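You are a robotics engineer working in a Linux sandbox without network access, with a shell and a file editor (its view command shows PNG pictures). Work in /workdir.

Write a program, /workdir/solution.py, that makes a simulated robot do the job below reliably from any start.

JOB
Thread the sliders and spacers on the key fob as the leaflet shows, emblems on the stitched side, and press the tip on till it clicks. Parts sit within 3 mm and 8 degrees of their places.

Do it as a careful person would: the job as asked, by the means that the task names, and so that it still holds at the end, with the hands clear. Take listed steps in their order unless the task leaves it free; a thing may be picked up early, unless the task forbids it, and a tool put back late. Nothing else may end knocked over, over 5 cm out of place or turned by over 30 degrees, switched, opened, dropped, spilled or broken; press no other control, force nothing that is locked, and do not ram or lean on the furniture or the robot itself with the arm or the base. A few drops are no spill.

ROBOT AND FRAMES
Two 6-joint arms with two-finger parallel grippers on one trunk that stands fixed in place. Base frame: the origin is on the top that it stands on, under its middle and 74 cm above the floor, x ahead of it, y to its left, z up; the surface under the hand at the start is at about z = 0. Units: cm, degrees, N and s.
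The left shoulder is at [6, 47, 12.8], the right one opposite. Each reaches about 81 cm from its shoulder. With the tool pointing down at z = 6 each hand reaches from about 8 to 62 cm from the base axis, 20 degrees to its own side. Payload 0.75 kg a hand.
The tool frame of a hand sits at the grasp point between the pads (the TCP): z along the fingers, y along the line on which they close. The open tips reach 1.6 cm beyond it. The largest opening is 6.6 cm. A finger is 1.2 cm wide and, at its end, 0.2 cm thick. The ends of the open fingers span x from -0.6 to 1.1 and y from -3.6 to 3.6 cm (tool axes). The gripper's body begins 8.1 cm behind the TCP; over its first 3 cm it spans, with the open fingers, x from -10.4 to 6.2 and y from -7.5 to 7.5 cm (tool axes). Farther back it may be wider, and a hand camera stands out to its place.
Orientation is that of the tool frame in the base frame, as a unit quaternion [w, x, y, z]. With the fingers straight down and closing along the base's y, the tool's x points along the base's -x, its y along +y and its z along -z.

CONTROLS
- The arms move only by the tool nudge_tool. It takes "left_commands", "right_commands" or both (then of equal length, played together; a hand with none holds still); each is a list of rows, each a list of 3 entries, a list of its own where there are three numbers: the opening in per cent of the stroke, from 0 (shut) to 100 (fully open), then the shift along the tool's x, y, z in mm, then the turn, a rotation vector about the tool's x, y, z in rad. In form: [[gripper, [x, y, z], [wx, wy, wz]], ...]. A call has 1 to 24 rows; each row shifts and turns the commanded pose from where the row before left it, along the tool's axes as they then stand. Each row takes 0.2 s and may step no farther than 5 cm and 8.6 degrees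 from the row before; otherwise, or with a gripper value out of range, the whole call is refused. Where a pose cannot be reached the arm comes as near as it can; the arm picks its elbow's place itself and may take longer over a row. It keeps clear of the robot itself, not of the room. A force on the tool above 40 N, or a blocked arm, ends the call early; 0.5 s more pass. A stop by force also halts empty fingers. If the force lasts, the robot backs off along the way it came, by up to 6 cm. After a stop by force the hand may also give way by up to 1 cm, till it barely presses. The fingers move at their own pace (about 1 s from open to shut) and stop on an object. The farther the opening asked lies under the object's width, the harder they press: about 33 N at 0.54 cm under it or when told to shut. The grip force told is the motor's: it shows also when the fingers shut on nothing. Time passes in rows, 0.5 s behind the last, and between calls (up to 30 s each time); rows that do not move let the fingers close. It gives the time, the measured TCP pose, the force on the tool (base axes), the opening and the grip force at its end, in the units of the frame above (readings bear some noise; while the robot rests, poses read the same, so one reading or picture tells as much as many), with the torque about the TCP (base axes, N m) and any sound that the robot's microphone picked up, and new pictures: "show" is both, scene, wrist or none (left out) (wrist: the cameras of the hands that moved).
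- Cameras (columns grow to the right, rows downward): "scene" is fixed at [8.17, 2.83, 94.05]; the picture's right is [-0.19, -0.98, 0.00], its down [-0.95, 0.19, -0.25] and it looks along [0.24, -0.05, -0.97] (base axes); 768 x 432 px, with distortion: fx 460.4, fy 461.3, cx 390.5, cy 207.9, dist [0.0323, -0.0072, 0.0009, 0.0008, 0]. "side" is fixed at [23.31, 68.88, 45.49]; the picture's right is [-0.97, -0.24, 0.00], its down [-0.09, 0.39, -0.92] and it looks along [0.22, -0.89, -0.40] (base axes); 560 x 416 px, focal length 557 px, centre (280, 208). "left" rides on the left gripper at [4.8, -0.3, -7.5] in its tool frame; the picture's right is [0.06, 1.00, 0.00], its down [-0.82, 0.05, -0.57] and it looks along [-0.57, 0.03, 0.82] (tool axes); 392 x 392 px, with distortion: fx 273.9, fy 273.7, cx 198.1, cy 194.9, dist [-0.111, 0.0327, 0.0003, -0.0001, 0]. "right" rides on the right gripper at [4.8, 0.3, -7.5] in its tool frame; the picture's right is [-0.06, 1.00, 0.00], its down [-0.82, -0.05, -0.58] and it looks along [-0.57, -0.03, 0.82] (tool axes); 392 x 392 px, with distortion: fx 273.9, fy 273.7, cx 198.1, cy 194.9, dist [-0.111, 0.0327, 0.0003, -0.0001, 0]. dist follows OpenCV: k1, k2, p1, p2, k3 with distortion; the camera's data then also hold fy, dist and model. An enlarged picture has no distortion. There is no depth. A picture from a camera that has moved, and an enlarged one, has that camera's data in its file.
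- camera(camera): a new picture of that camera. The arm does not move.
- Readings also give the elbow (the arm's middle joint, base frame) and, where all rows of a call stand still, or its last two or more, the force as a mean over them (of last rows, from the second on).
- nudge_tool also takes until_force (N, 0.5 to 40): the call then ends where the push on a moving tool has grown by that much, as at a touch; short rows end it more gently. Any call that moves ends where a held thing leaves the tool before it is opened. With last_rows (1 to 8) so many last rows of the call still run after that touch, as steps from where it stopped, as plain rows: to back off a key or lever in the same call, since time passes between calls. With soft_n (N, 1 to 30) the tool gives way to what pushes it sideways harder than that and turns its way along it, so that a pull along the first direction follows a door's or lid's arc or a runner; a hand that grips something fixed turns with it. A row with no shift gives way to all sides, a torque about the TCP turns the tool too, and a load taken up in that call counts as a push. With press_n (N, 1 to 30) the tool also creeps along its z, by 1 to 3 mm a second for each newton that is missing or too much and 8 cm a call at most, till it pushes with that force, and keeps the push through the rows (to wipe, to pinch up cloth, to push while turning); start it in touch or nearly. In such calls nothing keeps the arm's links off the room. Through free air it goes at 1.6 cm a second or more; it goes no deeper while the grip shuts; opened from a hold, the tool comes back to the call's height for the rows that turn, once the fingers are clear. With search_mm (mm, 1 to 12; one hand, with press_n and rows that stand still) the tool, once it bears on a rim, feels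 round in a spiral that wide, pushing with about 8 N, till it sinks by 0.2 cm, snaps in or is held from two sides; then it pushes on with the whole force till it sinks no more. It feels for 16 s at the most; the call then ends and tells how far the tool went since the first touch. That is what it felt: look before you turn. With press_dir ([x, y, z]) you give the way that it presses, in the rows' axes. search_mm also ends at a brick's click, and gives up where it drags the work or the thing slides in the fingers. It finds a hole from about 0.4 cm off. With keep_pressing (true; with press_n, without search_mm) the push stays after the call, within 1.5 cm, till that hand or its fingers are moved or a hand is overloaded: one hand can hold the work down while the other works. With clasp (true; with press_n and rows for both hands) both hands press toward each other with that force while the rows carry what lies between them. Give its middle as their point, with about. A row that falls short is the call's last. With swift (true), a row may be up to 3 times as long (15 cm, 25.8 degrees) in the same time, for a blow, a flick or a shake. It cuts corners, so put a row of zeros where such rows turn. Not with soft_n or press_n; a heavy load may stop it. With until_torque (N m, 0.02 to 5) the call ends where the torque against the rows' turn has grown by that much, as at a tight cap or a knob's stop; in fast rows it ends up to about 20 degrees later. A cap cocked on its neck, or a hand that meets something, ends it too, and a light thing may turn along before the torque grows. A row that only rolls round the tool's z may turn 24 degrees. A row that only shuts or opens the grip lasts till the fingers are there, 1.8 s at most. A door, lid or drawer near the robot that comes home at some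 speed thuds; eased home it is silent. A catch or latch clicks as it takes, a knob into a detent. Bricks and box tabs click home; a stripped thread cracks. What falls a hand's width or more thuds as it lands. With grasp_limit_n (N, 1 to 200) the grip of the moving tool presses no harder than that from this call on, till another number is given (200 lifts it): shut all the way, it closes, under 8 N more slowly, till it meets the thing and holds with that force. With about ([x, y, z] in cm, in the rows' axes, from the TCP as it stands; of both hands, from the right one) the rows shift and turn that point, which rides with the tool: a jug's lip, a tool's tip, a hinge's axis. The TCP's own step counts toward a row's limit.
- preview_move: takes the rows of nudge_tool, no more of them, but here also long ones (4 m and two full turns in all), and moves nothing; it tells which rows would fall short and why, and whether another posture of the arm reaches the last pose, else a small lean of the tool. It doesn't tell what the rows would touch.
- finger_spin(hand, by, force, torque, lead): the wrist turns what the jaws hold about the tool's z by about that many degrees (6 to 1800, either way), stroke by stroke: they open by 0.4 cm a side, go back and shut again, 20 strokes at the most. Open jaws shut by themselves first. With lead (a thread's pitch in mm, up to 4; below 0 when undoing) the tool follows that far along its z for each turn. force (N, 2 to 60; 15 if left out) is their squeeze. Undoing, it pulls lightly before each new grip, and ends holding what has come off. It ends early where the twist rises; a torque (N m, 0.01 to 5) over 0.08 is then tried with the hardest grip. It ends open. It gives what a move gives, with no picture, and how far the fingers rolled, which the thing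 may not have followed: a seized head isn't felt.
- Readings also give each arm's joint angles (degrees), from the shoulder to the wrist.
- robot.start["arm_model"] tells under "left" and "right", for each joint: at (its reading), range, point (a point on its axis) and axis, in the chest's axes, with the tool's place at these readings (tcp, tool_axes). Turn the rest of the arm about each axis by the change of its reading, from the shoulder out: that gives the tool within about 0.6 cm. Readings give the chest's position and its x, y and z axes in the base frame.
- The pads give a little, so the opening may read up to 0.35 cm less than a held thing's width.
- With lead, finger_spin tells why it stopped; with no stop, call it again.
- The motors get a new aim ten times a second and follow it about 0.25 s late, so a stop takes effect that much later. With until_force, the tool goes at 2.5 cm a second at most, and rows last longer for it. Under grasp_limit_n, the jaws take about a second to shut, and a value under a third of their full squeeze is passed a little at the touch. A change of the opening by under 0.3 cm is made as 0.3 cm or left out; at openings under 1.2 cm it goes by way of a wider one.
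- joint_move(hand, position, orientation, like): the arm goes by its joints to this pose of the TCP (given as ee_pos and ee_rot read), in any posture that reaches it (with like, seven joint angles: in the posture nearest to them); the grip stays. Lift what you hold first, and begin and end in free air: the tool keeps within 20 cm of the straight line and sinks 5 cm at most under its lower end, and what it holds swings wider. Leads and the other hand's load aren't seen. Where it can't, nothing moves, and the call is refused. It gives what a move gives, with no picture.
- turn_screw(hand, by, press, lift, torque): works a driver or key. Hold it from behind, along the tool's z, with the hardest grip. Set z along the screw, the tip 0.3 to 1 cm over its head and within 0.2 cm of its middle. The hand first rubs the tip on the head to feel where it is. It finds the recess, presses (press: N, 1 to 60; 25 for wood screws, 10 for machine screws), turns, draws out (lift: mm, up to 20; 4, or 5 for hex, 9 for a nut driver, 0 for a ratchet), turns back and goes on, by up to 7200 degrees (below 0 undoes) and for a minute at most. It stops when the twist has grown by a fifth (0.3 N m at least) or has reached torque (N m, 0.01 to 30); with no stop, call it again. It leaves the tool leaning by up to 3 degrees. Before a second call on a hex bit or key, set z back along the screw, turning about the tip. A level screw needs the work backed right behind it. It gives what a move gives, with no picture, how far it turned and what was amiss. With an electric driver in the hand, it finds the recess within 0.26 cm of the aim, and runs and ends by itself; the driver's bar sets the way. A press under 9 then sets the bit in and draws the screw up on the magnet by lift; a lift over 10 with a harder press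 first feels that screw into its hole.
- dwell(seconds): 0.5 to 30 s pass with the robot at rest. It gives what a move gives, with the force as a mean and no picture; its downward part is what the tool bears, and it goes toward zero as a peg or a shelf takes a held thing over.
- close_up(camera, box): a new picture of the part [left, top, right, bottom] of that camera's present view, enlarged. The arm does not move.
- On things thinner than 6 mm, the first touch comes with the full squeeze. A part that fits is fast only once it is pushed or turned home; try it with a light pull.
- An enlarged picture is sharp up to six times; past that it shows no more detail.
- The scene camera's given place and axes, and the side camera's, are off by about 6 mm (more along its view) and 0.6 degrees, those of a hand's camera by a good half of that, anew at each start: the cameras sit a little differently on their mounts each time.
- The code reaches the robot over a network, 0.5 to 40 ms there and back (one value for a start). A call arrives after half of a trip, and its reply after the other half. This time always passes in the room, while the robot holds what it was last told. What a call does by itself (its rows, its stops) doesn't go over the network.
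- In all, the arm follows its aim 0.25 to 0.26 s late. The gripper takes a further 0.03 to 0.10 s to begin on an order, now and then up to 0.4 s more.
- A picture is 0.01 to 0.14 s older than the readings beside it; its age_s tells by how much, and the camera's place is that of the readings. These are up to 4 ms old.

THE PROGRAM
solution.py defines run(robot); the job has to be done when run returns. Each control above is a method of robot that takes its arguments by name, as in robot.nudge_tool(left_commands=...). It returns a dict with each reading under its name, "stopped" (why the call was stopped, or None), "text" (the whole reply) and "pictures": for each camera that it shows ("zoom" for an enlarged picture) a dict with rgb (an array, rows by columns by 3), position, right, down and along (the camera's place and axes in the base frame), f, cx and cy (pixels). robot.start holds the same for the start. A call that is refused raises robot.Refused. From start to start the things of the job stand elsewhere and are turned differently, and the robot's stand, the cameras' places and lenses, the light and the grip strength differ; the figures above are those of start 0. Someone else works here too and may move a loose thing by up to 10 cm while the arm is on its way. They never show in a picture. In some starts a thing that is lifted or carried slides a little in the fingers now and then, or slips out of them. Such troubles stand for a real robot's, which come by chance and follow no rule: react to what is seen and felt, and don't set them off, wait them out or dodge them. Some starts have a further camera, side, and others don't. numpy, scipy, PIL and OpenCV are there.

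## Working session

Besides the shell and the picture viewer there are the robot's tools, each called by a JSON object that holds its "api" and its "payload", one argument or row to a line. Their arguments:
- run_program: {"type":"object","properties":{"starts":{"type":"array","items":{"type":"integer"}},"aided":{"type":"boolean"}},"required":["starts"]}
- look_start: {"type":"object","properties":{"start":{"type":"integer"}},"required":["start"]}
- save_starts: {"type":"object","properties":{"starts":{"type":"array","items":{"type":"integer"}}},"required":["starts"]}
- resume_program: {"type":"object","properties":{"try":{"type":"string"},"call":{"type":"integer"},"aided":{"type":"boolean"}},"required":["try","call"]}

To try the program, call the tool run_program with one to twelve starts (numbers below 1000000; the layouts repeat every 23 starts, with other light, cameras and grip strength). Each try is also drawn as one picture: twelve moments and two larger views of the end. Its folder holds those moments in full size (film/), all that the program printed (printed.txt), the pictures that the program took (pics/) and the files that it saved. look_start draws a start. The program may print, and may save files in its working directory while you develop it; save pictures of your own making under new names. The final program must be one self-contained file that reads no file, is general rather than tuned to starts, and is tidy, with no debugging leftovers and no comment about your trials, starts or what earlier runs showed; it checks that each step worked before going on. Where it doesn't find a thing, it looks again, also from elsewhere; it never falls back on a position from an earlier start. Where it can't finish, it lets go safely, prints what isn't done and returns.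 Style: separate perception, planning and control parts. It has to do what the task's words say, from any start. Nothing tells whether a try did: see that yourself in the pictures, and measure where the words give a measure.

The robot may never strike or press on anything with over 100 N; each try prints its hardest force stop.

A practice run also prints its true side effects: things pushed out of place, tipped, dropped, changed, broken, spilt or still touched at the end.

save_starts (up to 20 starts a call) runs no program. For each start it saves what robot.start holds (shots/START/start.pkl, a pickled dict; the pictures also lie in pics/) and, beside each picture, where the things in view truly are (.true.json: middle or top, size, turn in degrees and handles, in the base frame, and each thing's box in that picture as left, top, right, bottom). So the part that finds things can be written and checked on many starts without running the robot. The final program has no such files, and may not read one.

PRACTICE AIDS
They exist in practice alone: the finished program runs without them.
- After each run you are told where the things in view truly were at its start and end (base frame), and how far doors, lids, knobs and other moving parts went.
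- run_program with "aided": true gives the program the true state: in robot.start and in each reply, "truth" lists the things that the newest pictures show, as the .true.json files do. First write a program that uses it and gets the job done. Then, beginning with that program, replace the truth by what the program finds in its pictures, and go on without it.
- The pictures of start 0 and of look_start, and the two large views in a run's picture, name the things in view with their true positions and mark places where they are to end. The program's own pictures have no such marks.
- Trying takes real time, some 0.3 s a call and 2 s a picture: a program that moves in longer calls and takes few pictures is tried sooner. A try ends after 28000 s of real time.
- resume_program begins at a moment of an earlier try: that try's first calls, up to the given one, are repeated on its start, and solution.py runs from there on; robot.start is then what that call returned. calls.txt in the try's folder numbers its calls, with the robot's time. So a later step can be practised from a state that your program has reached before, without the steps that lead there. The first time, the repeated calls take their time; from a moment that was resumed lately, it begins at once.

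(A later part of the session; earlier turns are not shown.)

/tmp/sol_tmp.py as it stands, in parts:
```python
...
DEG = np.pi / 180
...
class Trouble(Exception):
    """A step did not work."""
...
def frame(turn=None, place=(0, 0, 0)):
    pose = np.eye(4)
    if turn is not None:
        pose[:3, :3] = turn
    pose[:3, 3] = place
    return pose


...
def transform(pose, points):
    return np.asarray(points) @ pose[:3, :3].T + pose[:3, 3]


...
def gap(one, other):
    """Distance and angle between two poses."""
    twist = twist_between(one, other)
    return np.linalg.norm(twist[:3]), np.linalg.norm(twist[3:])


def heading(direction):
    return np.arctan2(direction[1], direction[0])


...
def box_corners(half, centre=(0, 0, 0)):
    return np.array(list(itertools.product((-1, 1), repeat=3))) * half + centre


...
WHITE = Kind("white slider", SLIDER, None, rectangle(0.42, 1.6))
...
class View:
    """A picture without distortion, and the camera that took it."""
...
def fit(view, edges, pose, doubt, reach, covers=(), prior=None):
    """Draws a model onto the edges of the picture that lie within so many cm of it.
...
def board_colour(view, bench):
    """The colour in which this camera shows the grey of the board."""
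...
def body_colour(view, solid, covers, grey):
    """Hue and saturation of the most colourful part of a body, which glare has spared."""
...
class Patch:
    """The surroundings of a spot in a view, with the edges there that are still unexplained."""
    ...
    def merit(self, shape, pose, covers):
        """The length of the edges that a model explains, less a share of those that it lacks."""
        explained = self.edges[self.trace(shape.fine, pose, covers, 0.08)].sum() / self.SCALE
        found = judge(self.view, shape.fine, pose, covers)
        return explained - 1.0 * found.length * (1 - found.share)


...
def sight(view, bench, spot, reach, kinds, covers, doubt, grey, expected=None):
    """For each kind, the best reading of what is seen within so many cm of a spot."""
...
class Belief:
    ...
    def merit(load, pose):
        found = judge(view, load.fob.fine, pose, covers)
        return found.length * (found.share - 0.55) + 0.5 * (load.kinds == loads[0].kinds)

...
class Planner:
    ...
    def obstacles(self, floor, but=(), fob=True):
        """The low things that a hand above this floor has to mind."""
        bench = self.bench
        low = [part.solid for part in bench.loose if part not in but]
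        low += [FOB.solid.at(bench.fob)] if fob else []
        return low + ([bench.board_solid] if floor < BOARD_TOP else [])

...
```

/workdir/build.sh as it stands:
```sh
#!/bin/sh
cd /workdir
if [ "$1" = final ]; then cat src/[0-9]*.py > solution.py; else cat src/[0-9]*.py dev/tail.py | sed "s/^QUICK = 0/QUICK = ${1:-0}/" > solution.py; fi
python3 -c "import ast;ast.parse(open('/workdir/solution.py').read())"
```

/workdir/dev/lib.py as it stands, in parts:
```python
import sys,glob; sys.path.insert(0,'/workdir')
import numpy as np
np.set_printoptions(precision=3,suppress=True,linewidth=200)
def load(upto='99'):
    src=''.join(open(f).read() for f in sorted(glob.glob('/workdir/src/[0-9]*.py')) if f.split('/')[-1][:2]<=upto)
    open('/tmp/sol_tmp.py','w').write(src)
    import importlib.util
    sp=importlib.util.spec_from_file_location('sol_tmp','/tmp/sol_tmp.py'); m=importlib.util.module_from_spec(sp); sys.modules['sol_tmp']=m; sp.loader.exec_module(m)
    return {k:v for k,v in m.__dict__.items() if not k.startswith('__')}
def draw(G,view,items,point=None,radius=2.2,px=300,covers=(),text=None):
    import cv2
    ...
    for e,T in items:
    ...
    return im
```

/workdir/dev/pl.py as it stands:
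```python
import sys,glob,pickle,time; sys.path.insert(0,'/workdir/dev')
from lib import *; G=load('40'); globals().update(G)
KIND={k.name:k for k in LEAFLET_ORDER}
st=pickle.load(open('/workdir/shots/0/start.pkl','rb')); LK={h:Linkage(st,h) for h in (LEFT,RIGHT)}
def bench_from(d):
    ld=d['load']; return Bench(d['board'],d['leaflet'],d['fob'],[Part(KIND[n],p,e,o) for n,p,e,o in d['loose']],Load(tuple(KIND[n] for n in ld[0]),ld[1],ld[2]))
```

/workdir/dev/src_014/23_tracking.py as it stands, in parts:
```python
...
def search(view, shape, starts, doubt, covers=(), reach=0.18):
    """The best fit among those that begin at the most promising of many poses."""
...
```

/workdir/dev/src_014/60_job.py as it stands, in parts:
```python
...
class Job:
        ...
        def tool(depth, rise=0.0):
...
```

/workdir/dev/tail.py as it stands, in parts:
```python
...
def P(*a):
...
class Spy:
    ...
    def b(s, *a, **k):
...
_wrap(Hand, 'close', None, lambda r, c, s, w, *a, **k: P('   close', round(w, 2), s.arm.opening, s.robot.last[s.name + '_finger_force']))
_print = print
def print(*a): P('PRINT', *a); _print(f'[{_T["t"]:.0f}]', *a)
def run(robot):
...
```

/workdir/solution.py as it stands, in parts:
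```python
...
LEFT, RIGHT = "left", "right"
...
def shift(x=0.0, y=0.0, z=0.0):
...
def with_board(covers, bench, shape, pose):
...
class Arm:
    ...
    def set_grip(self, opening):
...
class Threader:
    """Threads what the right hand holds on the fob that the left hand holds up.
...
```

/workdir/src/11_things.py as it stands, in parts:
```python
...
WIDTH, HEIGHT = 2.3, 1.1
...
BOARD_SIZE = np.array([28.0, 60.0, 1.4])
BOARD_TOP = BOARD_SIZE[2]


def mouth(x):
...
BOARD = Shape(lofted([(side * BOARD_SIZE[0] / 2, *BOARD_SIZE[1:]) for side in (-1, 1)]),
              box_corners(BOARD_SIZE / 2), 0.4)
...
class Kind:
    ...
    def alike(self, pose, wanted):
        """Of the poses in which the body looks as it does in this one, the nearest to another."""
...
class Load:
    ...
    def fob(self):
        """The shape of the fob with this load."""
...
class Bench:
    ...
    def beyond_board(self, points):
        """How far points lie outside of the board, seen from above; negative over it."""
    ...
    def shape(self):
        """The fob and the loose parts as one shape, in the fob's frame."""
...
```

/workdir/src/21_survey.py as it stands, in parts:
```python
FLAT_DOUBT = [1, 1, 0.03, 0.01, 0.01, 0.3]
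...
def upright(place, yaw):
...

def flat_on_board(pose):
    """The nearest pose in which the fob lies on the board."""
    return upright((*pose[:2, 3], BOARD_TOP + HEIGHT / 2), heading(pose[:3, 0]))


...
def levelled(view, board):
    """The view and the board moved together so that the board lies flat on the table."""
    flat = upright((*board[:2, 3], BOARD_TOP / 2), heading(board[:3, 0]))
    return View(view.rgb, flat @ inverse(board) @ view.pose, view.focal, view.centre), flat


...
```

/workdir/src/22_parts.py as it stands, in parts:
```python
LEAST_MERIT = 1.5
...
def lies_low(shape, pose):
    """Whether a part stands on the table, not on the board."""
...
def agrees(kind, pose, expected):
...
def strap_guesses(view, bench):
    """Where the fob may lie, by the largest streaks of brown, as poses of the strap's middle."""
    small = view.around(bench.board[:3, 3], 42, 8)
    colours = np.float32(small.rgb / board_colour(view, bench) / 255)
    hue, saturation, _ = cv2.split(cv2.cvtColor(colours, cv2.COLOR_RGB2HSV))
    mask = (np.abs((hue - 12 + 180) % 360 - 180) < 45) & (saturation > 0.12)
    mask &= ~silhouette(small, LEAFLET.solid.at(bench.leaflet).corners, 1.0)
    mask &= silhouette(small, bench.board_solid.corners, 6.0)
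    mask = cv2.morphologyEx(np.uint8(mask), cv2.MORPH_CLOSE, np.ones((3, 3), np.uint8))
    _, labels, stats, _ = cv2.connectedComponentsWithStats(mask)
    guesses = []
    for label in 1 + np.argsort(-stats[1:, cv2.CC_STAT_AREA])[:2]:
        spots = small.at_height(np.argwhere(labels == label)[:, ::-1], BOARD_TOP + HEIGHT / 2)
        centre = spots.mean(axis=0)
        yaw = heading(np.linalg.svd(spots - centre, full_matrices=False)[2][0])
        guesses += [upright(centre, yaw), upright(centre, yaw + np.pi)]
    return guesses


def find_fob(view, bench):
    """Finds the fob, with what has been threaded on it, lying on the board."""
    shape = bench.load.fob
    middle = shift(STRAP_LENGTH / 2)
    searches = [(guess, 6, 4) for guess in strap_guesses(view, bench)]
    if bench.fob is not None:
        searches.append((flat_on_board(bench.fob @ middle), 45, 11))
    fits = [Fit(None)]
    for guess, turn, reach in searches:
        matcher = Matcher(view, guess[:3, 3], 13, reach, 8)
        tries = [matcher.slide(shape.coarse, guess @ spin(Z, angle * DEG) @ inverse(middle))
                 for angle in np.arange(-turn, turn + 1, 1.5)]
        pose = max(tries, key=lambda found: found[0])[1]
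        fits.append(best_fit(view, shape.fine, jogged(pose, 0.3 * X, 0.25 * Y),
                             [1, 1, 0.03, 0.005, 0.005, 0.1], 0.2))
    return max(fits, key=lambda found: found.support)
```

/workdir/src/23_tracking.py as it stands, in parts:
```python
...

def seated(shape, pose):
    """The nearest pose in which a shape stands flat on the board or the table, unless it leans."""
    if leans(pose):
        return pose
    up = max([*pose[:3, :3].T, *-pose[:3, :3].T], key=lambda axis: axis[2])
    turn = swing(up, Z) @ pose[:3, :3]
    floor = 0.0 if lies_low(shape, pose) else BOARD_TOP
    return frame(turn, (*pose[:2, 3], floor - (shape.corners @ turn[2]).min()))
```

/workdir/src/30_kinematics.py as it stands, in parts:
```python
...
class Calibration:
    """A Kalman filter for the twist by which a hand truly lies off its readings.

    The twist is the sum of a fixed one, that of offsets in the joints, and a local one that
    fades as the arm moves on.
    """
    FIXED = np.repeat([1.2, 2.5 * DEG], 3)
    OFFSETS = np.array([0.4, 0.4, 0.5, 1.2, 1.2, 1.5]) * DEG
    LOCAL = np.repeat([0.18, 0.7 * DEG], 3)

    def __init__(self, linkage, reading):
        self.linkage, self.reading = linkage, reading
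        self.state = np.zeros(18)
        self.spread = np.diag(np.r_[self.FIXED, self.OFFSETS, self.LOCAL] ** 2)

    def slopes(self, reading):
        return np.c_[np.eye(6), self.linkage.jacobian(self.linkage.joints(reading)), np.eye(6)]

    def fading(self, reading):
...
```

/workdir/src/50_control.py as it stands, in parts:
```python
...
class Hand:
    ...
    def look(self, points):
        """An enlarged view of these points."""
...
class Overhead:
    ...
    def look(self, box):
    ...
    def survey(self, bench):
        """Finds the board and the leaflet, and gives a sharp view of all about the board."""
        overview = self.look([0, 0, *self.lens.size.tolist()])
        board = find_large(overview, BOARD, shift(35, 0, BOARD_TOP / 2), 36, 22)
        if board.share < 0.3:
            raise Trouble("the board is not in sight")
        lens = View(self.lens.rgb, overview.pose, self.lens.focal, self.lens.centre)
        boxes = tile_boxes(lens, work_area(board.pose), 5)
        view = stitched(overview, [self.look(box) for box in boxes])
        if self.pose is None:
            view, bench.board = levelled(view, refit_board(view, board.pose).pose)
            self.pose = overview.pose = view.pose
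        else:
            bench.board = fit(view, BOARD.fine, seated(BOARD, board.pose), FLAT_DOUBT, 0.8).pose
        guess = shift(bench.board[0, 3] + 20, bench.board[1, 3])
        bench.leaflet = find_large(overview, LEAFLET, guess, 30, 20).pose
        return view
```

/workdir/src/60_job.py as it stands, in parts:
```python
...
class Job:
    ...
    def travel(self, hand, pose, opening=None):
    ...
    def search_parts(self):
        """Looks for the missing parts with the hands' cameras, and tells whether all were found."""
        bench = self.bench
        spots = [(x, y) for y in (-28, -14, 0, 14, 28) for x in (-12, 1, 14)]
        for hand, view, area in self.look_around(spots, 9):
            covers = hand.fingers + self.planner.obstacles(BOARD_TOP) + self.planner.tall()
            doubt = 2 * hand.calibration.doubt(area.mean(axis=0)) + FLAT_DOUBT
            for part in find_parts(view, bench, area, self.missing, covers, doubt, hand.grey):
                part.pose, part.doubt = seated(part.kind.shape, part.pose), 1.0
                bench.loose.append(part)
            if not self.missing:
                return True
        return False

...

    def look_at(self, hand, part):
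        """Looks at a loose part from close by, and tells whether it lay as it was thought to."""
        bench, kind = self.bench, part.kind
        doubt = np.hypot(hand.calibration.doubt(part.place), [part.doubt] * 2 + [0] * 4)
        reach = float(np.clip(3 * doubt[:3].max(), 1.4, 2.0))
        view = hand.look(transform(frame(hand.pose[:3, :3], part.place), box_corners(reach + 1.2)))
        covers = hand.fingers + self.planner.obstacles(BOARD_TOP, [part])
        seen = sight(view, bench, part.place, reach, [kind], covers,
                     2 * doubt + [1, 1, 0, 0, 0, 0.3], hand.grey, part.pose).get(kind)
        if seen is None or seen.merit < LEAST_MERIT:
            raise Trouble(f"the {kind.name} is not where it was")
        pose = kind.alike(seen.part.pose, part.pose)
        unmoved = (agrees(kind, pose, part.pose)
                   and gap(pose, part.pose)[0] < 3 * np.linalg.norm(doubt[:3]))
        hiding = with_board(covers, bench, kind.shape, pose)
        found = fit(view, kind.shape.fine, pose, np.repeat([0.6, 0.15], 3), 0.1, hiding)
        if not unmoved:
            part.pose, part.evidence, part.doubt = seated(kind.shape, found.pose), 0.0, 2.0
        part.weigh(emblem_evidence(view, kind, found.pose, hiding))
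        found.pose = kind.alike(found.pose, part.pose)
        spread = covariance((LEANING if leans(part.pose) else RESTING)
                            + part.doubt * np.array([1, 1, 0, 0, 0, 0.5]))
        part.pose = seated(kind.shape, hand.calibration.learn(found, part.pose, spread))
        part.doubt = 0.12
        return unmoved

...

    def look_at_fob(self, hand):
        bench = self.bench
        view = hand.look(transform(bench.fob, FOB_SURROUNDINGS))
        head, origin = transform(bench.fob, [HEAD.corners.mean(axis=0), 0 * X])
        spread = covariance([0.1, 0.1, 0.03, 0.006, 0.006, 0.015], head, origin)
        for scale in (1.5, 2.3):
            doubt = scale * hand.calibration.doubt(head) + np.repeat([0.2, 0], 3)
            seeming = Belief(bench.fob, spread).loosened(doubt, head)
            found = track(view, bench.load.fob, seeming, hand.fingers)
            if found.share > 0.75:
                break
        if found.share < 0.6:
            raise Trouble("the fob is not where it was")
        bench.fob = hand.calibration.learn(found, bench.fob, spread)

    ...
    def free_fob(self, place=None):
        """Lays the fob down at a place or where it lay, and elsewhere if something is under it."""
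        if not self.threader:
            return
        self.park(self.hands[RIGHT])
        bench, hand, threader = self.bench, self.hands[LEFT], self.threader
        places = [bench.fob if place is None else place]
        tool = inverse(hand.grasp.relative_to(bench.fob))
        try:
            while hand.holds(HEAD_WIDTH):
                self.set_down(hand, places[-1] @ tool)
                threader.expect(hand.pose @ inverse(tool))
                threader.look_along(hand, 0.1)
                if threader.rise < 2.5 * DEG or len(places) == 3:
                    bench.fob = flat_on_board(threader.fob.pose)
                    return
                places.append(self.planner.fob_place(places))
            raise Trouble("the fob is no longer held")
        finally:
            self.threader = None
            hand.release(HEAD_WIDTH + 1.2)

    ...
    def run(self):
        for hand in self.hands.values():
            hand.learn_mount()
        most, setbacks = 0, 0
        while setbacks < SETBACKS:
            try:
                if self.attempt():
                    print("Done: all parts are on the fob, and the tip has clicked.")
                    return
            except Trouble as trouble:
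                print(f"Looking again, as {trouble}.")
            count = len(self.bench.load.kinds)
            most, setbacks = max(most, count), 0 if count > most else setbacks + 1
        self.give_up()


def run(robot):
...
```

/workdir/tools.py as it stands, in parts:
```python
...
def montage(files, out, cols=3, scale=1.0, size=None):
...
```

View /workdir/v/a.png

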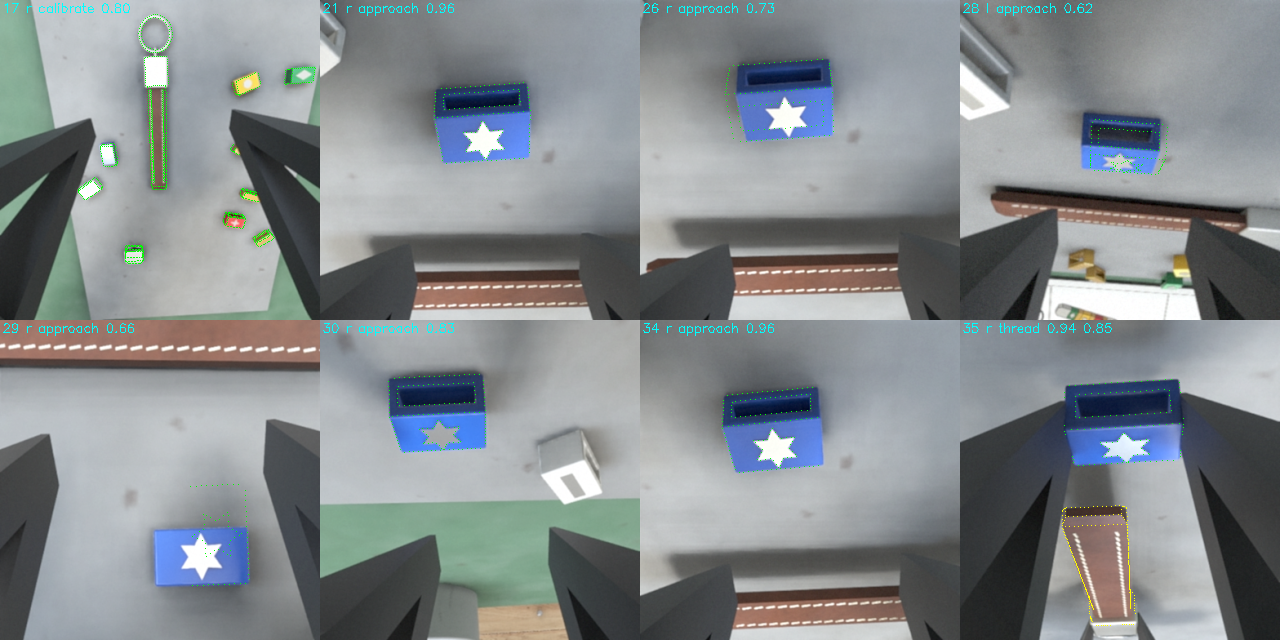

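```bash
cd /workdir; cat > dev/sights.py <<'E'
import glob,re,sys,numpy as np
rows=[]
for d in sorted(sum([glob.glob(f'/workdir/runs/{r}_start*') for r in sys.argv[1:]],[])):
    try: L=open(d+'/events.txt').read().split('\n')
    except: continue
    for l in L:
        m=re.search(r'L(\d+) .*sight (\w+) \w+ merit (\S+) share (\S+) \[(.*?)\] \[(.*?)\] reach',l)
        if m: rows.append((d[-12:],int(m[1]),m[2],float(m[3]),float(m[4]),np.array(m[5].split(),float),np.array(m[6].split(),float)))
print(len(rows))
for k in ('blue','white','red','yellow','green','brass','silver'):
    r=[x for x in rows if x[2]==k and np.linalg.norm(x[6])<20 and np.linalg.norm(x[5])<1.5]
    print(k,len(r),'merit',np.percentile([x[3] for x in r],[0,2,10,50]).round(1),'share',np.percentile([x[4] for x in r],[0,2,10,50]).round(2))
for x in rows:
    if np.linalg.norm(x[6])>12 or np.linalg.norm(x[5])>0.8 or x[4]<0.75 or x[3]<4: print(*x)
E
python3 dev/sights.py 019 020 021
```

```text
627
blue 55 merit [ 7.5  7.8 11.4 14.1] share [0.8  0.85 0.89 0.96]
white 68 merit [ 1.7  3.2  6.7 12.8] share [0.85 0.86 0.9  0.96]
red 55 merit [ 7.8  9.8 11.  15.6] share [0.83 0.87 0.91 0.96]
yellow 59 merit [ 7.6  9.2 10.6 14.9] share [0.91 0.91 0.92 0.97]
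green 83 merit [ 9.7 10.5 11.  14.8] share [0.83 0.84 0.88 0.95]
brass 266 merit [ 4.9  6.   6.7 11.6] share [0.78 0.91 0.94 0.98]
silver 29 merit [ 4.9  5.3  7.3 10.4] share [0.66 0.67 0.71 0.79]
019_start230 20 yellow 7.6 0.99 [ 0.3   0.51 -0.95] [-1.3  0.5  0.8]
019_start232 14 white 1.7 0.99 [ 0.03 -0.03 -0.06] [ 0.1  0.5 -0.9]
019_start232 30 white 3.4 1.0 [-0.16 -0.25 -0.  ] [0.3 0.4 1. ]
019_start233 56 white 17.4 0.92 [-0.44 -0.53 -0.44] [-0.8 -1.1 -1.8]
019_start233 86 white -6.7 0.1 [ 2.26 -0.66 -0.2 ] [-0.2  0.3 75.8]
019_start234 23 white 3.1 1.0 [-0.15 -0.54 -0.2 ] [-0.5 -0.5 -0.2]
019_start234 83 green -1.6 0.32 [ 0.95 -1.36  0.29] [  0.1   0.5 -89.1]
019_start236 24 yellow 9.8 0.95 [-0.37  0.07 -0.74] [ 1.9 -0.2  2. ]
019_start236 92 silver 7.4 0.71 [0.01 0.14 0.05] [ 0.5  0.9 -0.3]
020_start243 30 brass 12.5 0.98 [ 0.5   0.74 -0.17] [-0.7 -1.3  0.9]
020_start246 20 blue 15.4 0.91 [-0.75 -0.04  0.55] [0.1 0.8 1.5]
020_start246 28 brass 12.9 0.98 [-0.85  0.34  0.1 ] [0.6 0.  1.5]
020_start247 20 yellow 9.2 1.0 [-0.23 -0.17  0.34] [-9.3  9.8  0.5]
020_start247 72 yellow -10.7 0.22 [-0.42 -1.25  0.71] [70.7 66.  63.8]
020_start248 14 brass -1.9 0.28 [ 1.56 -2.22  0.18] [ -0.7   1.4 -83.4]
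020_start249 23 white 3.3 1.0 [ 0.16 -0.06  0.08] [ 0.1 -0.  -1.3]
021_start252 10 brass -5.0 0.0 [-1.46 -0.95 -1.4 ] [ -0.    0.  -54.1]
021_start254 87 silver 9.3 0.74 [-0.03 -0.14 -0.11] [1.9 0.8 0.1]
021_start260 77 silver 6.7 0.71 [0.17 0.28 0.02] [ 2.  -0.4 -0.6]
021_start263 4 blue -9.0 0.18 [1.16 1.44 0.15] [-0.   0.8 -4.6]
021_start263 21 blue 7.5 0.96 [-0.28 -0.2  -0.76] [ 0.1 -0.  -0.3]
021_start263 26 blue 5.7 0.73 [-1.28 -0.63 -0.22] [-1.1 80.6 -1.4]
021_start263 28 blue 3.7 0.62 [ 1.97  0.6  -0.25] [  1.7 -82.5  -1. ]
021_start263 29 blue 2.0 0.66 [-1.36 -1.13 -0.3 ] [-0.2  0.6 89.7]
021_start263 30 blue 15.7 0.83 [ 0.3   1.33 -0.12] [ 2.9  0.6 86.5]
021_start263 34 blue 7.6 0.96 [-0.7  -0.86 -0.85] [-0.5  2.4  0.9]
021_start263 88 silver 5.7 0.68 [ 0.01  0.13 -0.12] [ 1.5 -0.2 -0.6]
021_start270 17 brass -9.2 0.16 [ 1.55 -0.46  0.74] [-53.4 -78.3  53.7]
021_start271 26 white -5.3 0.12 [ 1.23 -1.56  0.27] [  0.5  -0.5 -29.6]
021_start271 94 silver 4.9 0.66 [ 0.01  0.23 -0.06] [ 2.7 -0.1 -0.3]
```

```bash
cd /workdir/dev; cat > w1.py <<'E'
from pl import *
sys.path.insert(0,'/workdir'); from tools import montage
ims=[]
for run,i in (('019_start232',14),('019_start232',30),('019_start234',23),('020_start249',23)):
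    L=pickle.load(open(f'/workdir/runs/{run}/log.pkl','rb'))['looks']; l=L[i-1]; b=bench_from(l['bench']); v=View(*l['view'])
    c=[x for x in L if x['tag']=='calibrate' and x['h']==l['h']][0]; grey=board_colour(View(*c['view']),bench_from(c['bench']))
    p=[p for p in b.loose if p.kind is WHITE][0]
    s=sight(v,b,p.place,1.4,[WHITE],[],np.array([1.6,1.6,.6,.03,.03,.33]),grey,p.pose)[WHITE]
    patch=Patch(v,b,p.place,3.4,[])
    print(run,i,round(s.merit,1),round(s.share,2),'colour',body_colour(patch.view,s.part.solid,[],grey),'grey',grey,'grain',patch.view.grain,'raw',patch.merit(WHITE.model,s.part.pose,[]))
    ims+=[cv2.resize(patch.view.rgb[...,::-1],(320,320)),cv2.resize(np.uint8(np.dstack([patch.edges]*3)*255),(320,320))]
montage(ims,'/workdir/v/a.png',4)
E
OMP_NUM_THREADS=1 python3 w1.py
```

```text
019_start232 14 1.8 0.99 colour (33.45197296142578, 0.18150673806667328) grey [0.947 0.994 1.06 ] grain 0.006096317432820797 raw 5.192228665095001
019_start232 30 3.4 1.0 colour (34.31345748901367, 0.0060745361261069775) grey [0.972 0.99  1.038] grain 0.004000099375844002 raw 5.351968097222752
019_start234 23 3.1 1.0 colour (43.13311004638672, 0.0445512980222702) grey [0.979 1.004 1.016] grain 0.004639008082449436 raw 5.106138186607999
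020_start249 23 3.4 1.0 colour (25.657026290893555, 0.04444270581007004) grey [0.947 1.008 1.044] grain 0.00453244149684906 raw 5.350194725102533
```

View /workdir/v/a.png

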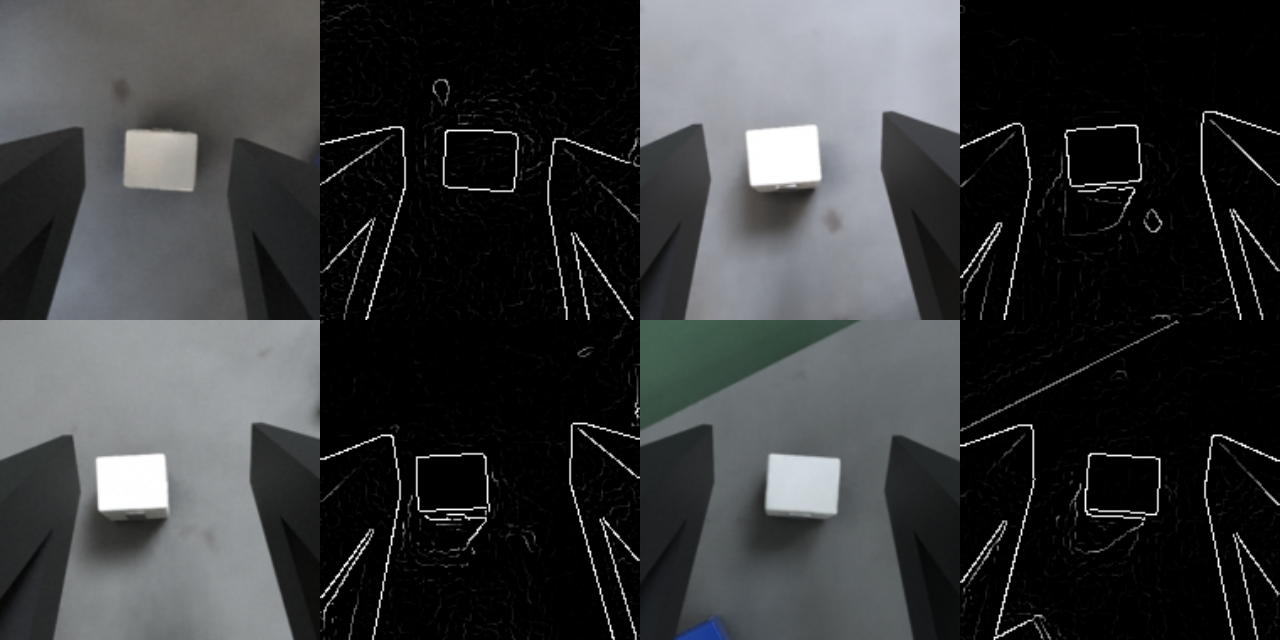

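```bash
cd /workdir; grep -n "seated\|flat_on_board\|LEAST_MERIT" src/*.py; python3 - <<'E'
def sub(f,*pairs):
    s=open(f).read()
    for a,b in pairs:
        assert s.count(a)==1,(f,a,s.count(a))
        s=s.replace(a,b)
    open(f,'w').write(s)
sub('src/23_tracking.py',('''def seated(shape, pose):''','''def seated(bench, shape, pose):'''),
('''    floor = 0.0 if lies_low(shape, pose) else BOARD_TOP
    return frame(turn, (*pose[:2, 3], floor - (shape.corners @ turn[2]).min()))
''','''    height = -(shape.corners @ turn[2]).min()
    on_board = pose[2, 3] - height - BOARD_TOP / 2 > bench.beyond_board(pose[:3, 3])
    return frame(turn, (*pose[:2, 3], height + BOARD_TOP * on_board))
'''))
sub('src/21_survey.py',('''def flat_on_board(pose):
    """The nearest pose in which the fob lies on the board."""
    return upright((*pose[:2, 3], BOARD_TOP + HEIGHT / 2), heading(pose[:3, 0]))
''','''def laid_flat(pose, height):
    return upright((*pose[:2, 3], height), heading(pose[:3, 0]))
'''),('''    flat = upright((*board[:2, 3], BOARD_TOP / 2), heading(board[:3, 0]))
''','''    flat = laid_flat(board, BOARD_TOP / 2)
'''))
sub('src/11_things.py',('''BOARD_TOP = BOARD_SIZE[2]
''','''BOARD_TOP = BOARD_SIZE[2]
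STRAP_HEIGHT = BOARD_TOP + HEIGHT / 2
'''))
sub('src/22_parts.py',("flat_on_board(bench.fob @ middle)","laid_flat(bench.fob @ middle, STRAP_HEIGHT)"),("[:, ::-1], BOARD_TOP + HEIGHT / 2)","[:, ::-1], STRAP_HEIGHT)"))
sub('src/50_control.py',('''            bench.board = fit(view, BOARD.fine, seated(BOARD, board.pose), FLAT_DOUBT, 0.8).pose
''','''            flat = laid_flat(board.pose, BOARD_TOP / 2)
            bench.board = fit(view, BOARD.fine, flat, FLAT_DOUBT, 0.8).pose
'''))
sub('src/30_kinematics.py',('''        self.state = np.zeros(18)
        self.spread = np.diag(np.r_[self.FIXED, self.OFFSETS, self.LOCAL] ** 2)
''','''        self.state, self.spread = np.zeros(18), self.UNKNOWN
'''),('''    LOCAL = np.repeat([0.18, 0.7 * DEG], 3)
''','''    LOCAL = np.repeat([0.18, 0.7 * DEG], 3)
    UNKNOWN = np.diag(np.r_[FIXED, OFFSETS, LOCAL] ** 2)
'''))
sub('src/60_job.py',("seated(part.kind.shape, part.pose), 1.0","seated(bench, part.kind.shape, part.pose), 1.0"),
("flat_on_board(threader.fob.pose)","laid_flat(threader.fob.pose, STRAP_HEIGHT)"),
('''    def look_at(self, hand, part):
        """Looks at a loose part from close by, and tells whether it lay as it was thought to."""
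        bench, kind = self.bench, part.kind
        doubt = np.hypot(hand.calibration.doubt(part.place), [part.doubt] * 2 + [0] * 4)
        reach = float(np.clip(3 * doubt[:3].max(), 1.4, 2.0))
        view = hand.look(transform(frame(hand.pose[:3, :3], part.place), box_corners(reach + 1.2)))
        covers = hand.fingers + self.planner.obstacles(BOARD_TOP, [part])
        seen = sight(view, bench, part.place, reach, [kind], covers,
                     2 * doubt + [1, 1, 0, 0, 0, 0.3], hand.grey, part.pose).get(kind)
        if seen is None or seen.merit < LEAST_MERIT:
            raise Trouble(f"the {kind.name} is not where it was")
        pose = kind.alike(seen.part.pose, part.pose)
        unmoved = (agrees(kind, pose, part.pose)
                   and gap(pose, part.pose)[0] < 3 * np.linalg.norm(doubt[:3]))
''','''    def find_again(self, hand, part, doubt, covers):
        """A close view of a loose part and its pose there, which may seem off by the doubt."""
        kind, spot, reach = part.kind, part.place, np.clip(3 * doubt[:3].max(), 1.4, 2.0)
        for enough in (8, 4):
            view = hand.look(transform(frame(hand.pose[:3, :3], spot), box_corners(reach + 1.2)))
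            seen = sight(view, self.bench, spot, reach, [kind], covers,
                         2 * doubt + [1, 1, 0, 0, 0, 0.3], hand.grey, part.pose).get(kind)
            if seen is None:
                break
            wanted = 0.6 if agrees(kind, seen.part.pose, part.pose) else 0.85
            if seen.merit > (-1 if seen.share > wanted else enough):
                return view, kind.alike(seen.part.pose, part.pose)
            spot, reach = seen.part.place, 2.0
        raise Trouble(f"the {kind.name} is not where it was")

    def look_at(self, hand, part):
        """Looks at a loose part from close by, and tells whether it lay as it was thought to."""
        bench, kind = self.bench, part.kind
        doubt = np.hypot(hand.calibration.doubt(part.place), [part.doubt] * 2 + [0] * 4)
        covers = hand.fingers + self.planner.obstacles(BOARD_TOP, [part])
        view, pose = self.find_again(hand, part, doubt, covers)
        way = np.linalg.norm((pose - part.pose)[:2, 3])
        unmoved = agrees(kind, pose, part.pose) and way < 3 * np.linalg.norm(doubt[:3])
'''),
("seated(kind.shape, found.pose), 0.0, 2.0","seated(bench, kind.shape, found.pose), 0.0, 2.0"),
("seated(kind.shape, hand.calibration","seated(bench, kind.shape, hand.calibration"),
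('''else setbacks + 1
''','''else setbacks + 1
            if setbacks > 1:
                self.distrust_hands()
'''),
('''    def look_at_fob(self''','''    def distrust_hands(self):
        """Has both hands calibrated anew when they are next used."""
        self.calibrated.clear()
        for hand in self.hands.values():
            hand.calibration.spread = Calibration.UNKNOWN

    def look_at_fob(self'''))
E
grep -n "does not find\|CALIBRATE\|bench from\|find fob\|load 0 fob" runs/020_start250/events.txt | head -20
```

```text
src/21_survey.py:14:def flat_on_board(pose):
src/22_parts.py:3:LEAST_MERIT = 1.5
src/22_parts.py:252:        if best and best.merit > LEAST_MERIT:
src/22_parts.py:259:              + [LEAST_MERIT] * len(kinds) for kind in kinds]
src/22_parts.py:290:        searches.append((flat_on_board(bench.fob @ middle), 45, 11))
src/23_tracking.py:112:def seated(shape, pose):
src/50_control.py:262:            bench.board = fit(view, BOARD.fine, seated(BOARD, board.pose), FLAT_DOUBT, 0.8).pose
src/60_job.py:113:                part.pose, part.doubt = seated(part.kind.shape, part.pose), 1.0
src/60_job.py:145:        if seen is None or seen.merit < LEAST_MERIT:
src/60_job.py:153:            part.pose, part.evidence, part.doubt = seated(kind.shape, found.pose), 0.0, 2.0
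src/60_job.py:158:        part.pose = seated(kind.shape, hand.calibration.learn(found, part.pose, spread))
src/60_job.py:275:                    bench.fob = flat_on_board(threader.fob.pose)
4:[11 L2 c18]    find fob 0.9
7:[11 L2 c18]   load 0 fob [30.88 -0.35  1.95] 88.9 board [34.03  7.02  0.7 ]
20:[11 L2 c18] CALIBRATE left
21:[31 L3 c21] bench from above 0.85 [0.27 0.39 0.29] [-0.7 -2.1 -2. ]
105:[180 L21 c144] CALIBRATE right
106:[185 L22 c147] bench from above 0.52 [ 0.58  1.24 -0.17] [ 1.  -1.5  0.4]
107:[185 L22 c147] PRINT Looking again, as the right camera does not find the fob.
109:[190 L22 c159]    find fob 0.89
112:[190 L22 c159]   load 0 fob [29.87 -6.31  1.94] 90.7 board [34.03  7.02  0.7 ]
125:[190 L22 c159] CALIBRATE right
126:[210 L23 c162] bench from above 0.86 [ 0.59  0.8  -0.06] [-0.8 -2.3  0.8]
538:[762 L99 c560]    find fob 0.77
```

```bash
cd /workdir; python3 - <<'E'
s=open('src/60_job.py').read()
s=s.replace("hiding = with_board(covers, bench, kind.shape, pose)\n        found = fit","hiding = with_board(covers, bench, kind.shape, seated(bench, kind.shape, pose))\n        found = fit")
open('src/60_job.py','w').write(s)
s=open('dev/tail.py').read()
s=s.replace("_print = print\n",'''QUICK = 0
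_F = Counter()
if QUICK == 1:
    _fp, _fb, _cal, _thr, _trv, _ent = find_parts, find_fob, Job.calibrate, Job.thread, Job.travel, Threader.slide_on
    def find_parts(*a):
        r = _fp(*a); _F['fp'] += 1
        if _F['fp'] == 1: P('FAULT hide parts'); r = [p for i, p in enumerate(r) if i not in (1, 4)]
        return r
    def find_fob(*a):
        r = _fb(*a); _F['fb'] += 1
        if _F['fb'] == 1: P('FAULT hide fob'); r.share = 0.2
        return r
    def _calibrate(s, hand):
        _cal(s, hand); _F['cal' + hand.name] += 1
        if hand.name == RIGHT and _F['cal' + hand.name] == 1: P('FAULT calibration'); hand.calibration.state[:3] += (1.6, -1.2, 0.3)
    Job.calibrate = _calibrate
    def _thread(s):
        _F['thr'] += 1; h = s.hands[RIGHT]
        if _F['thr'] in (2, 8):
            P('FAULT drop part'); h.arm.set_grip(3.2); h.arm.set_grip(0)
        if _F['thr'] == 5:
            P('FAULT drop fob'); l = s.hands[LEFT]; l.arm.set_grip(3.2); l.arm.set_grip(0)
        if _F['thr'] == 11:
            P('FAULT drop part over strap'); s.travel(h, shift(z=2.5) @ s.threader.tool(1.0)); h.arm.set_grip(3.2); h.arm.set_grip(0)
        _thr(s)
    Job.thread = _thread
_print = print
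''')
open('dev/tail.py','w').write(s)
E
./build.sh 1; grep -n "^QUICK" solution.py
```

```text
2665:QUICK = 1
```

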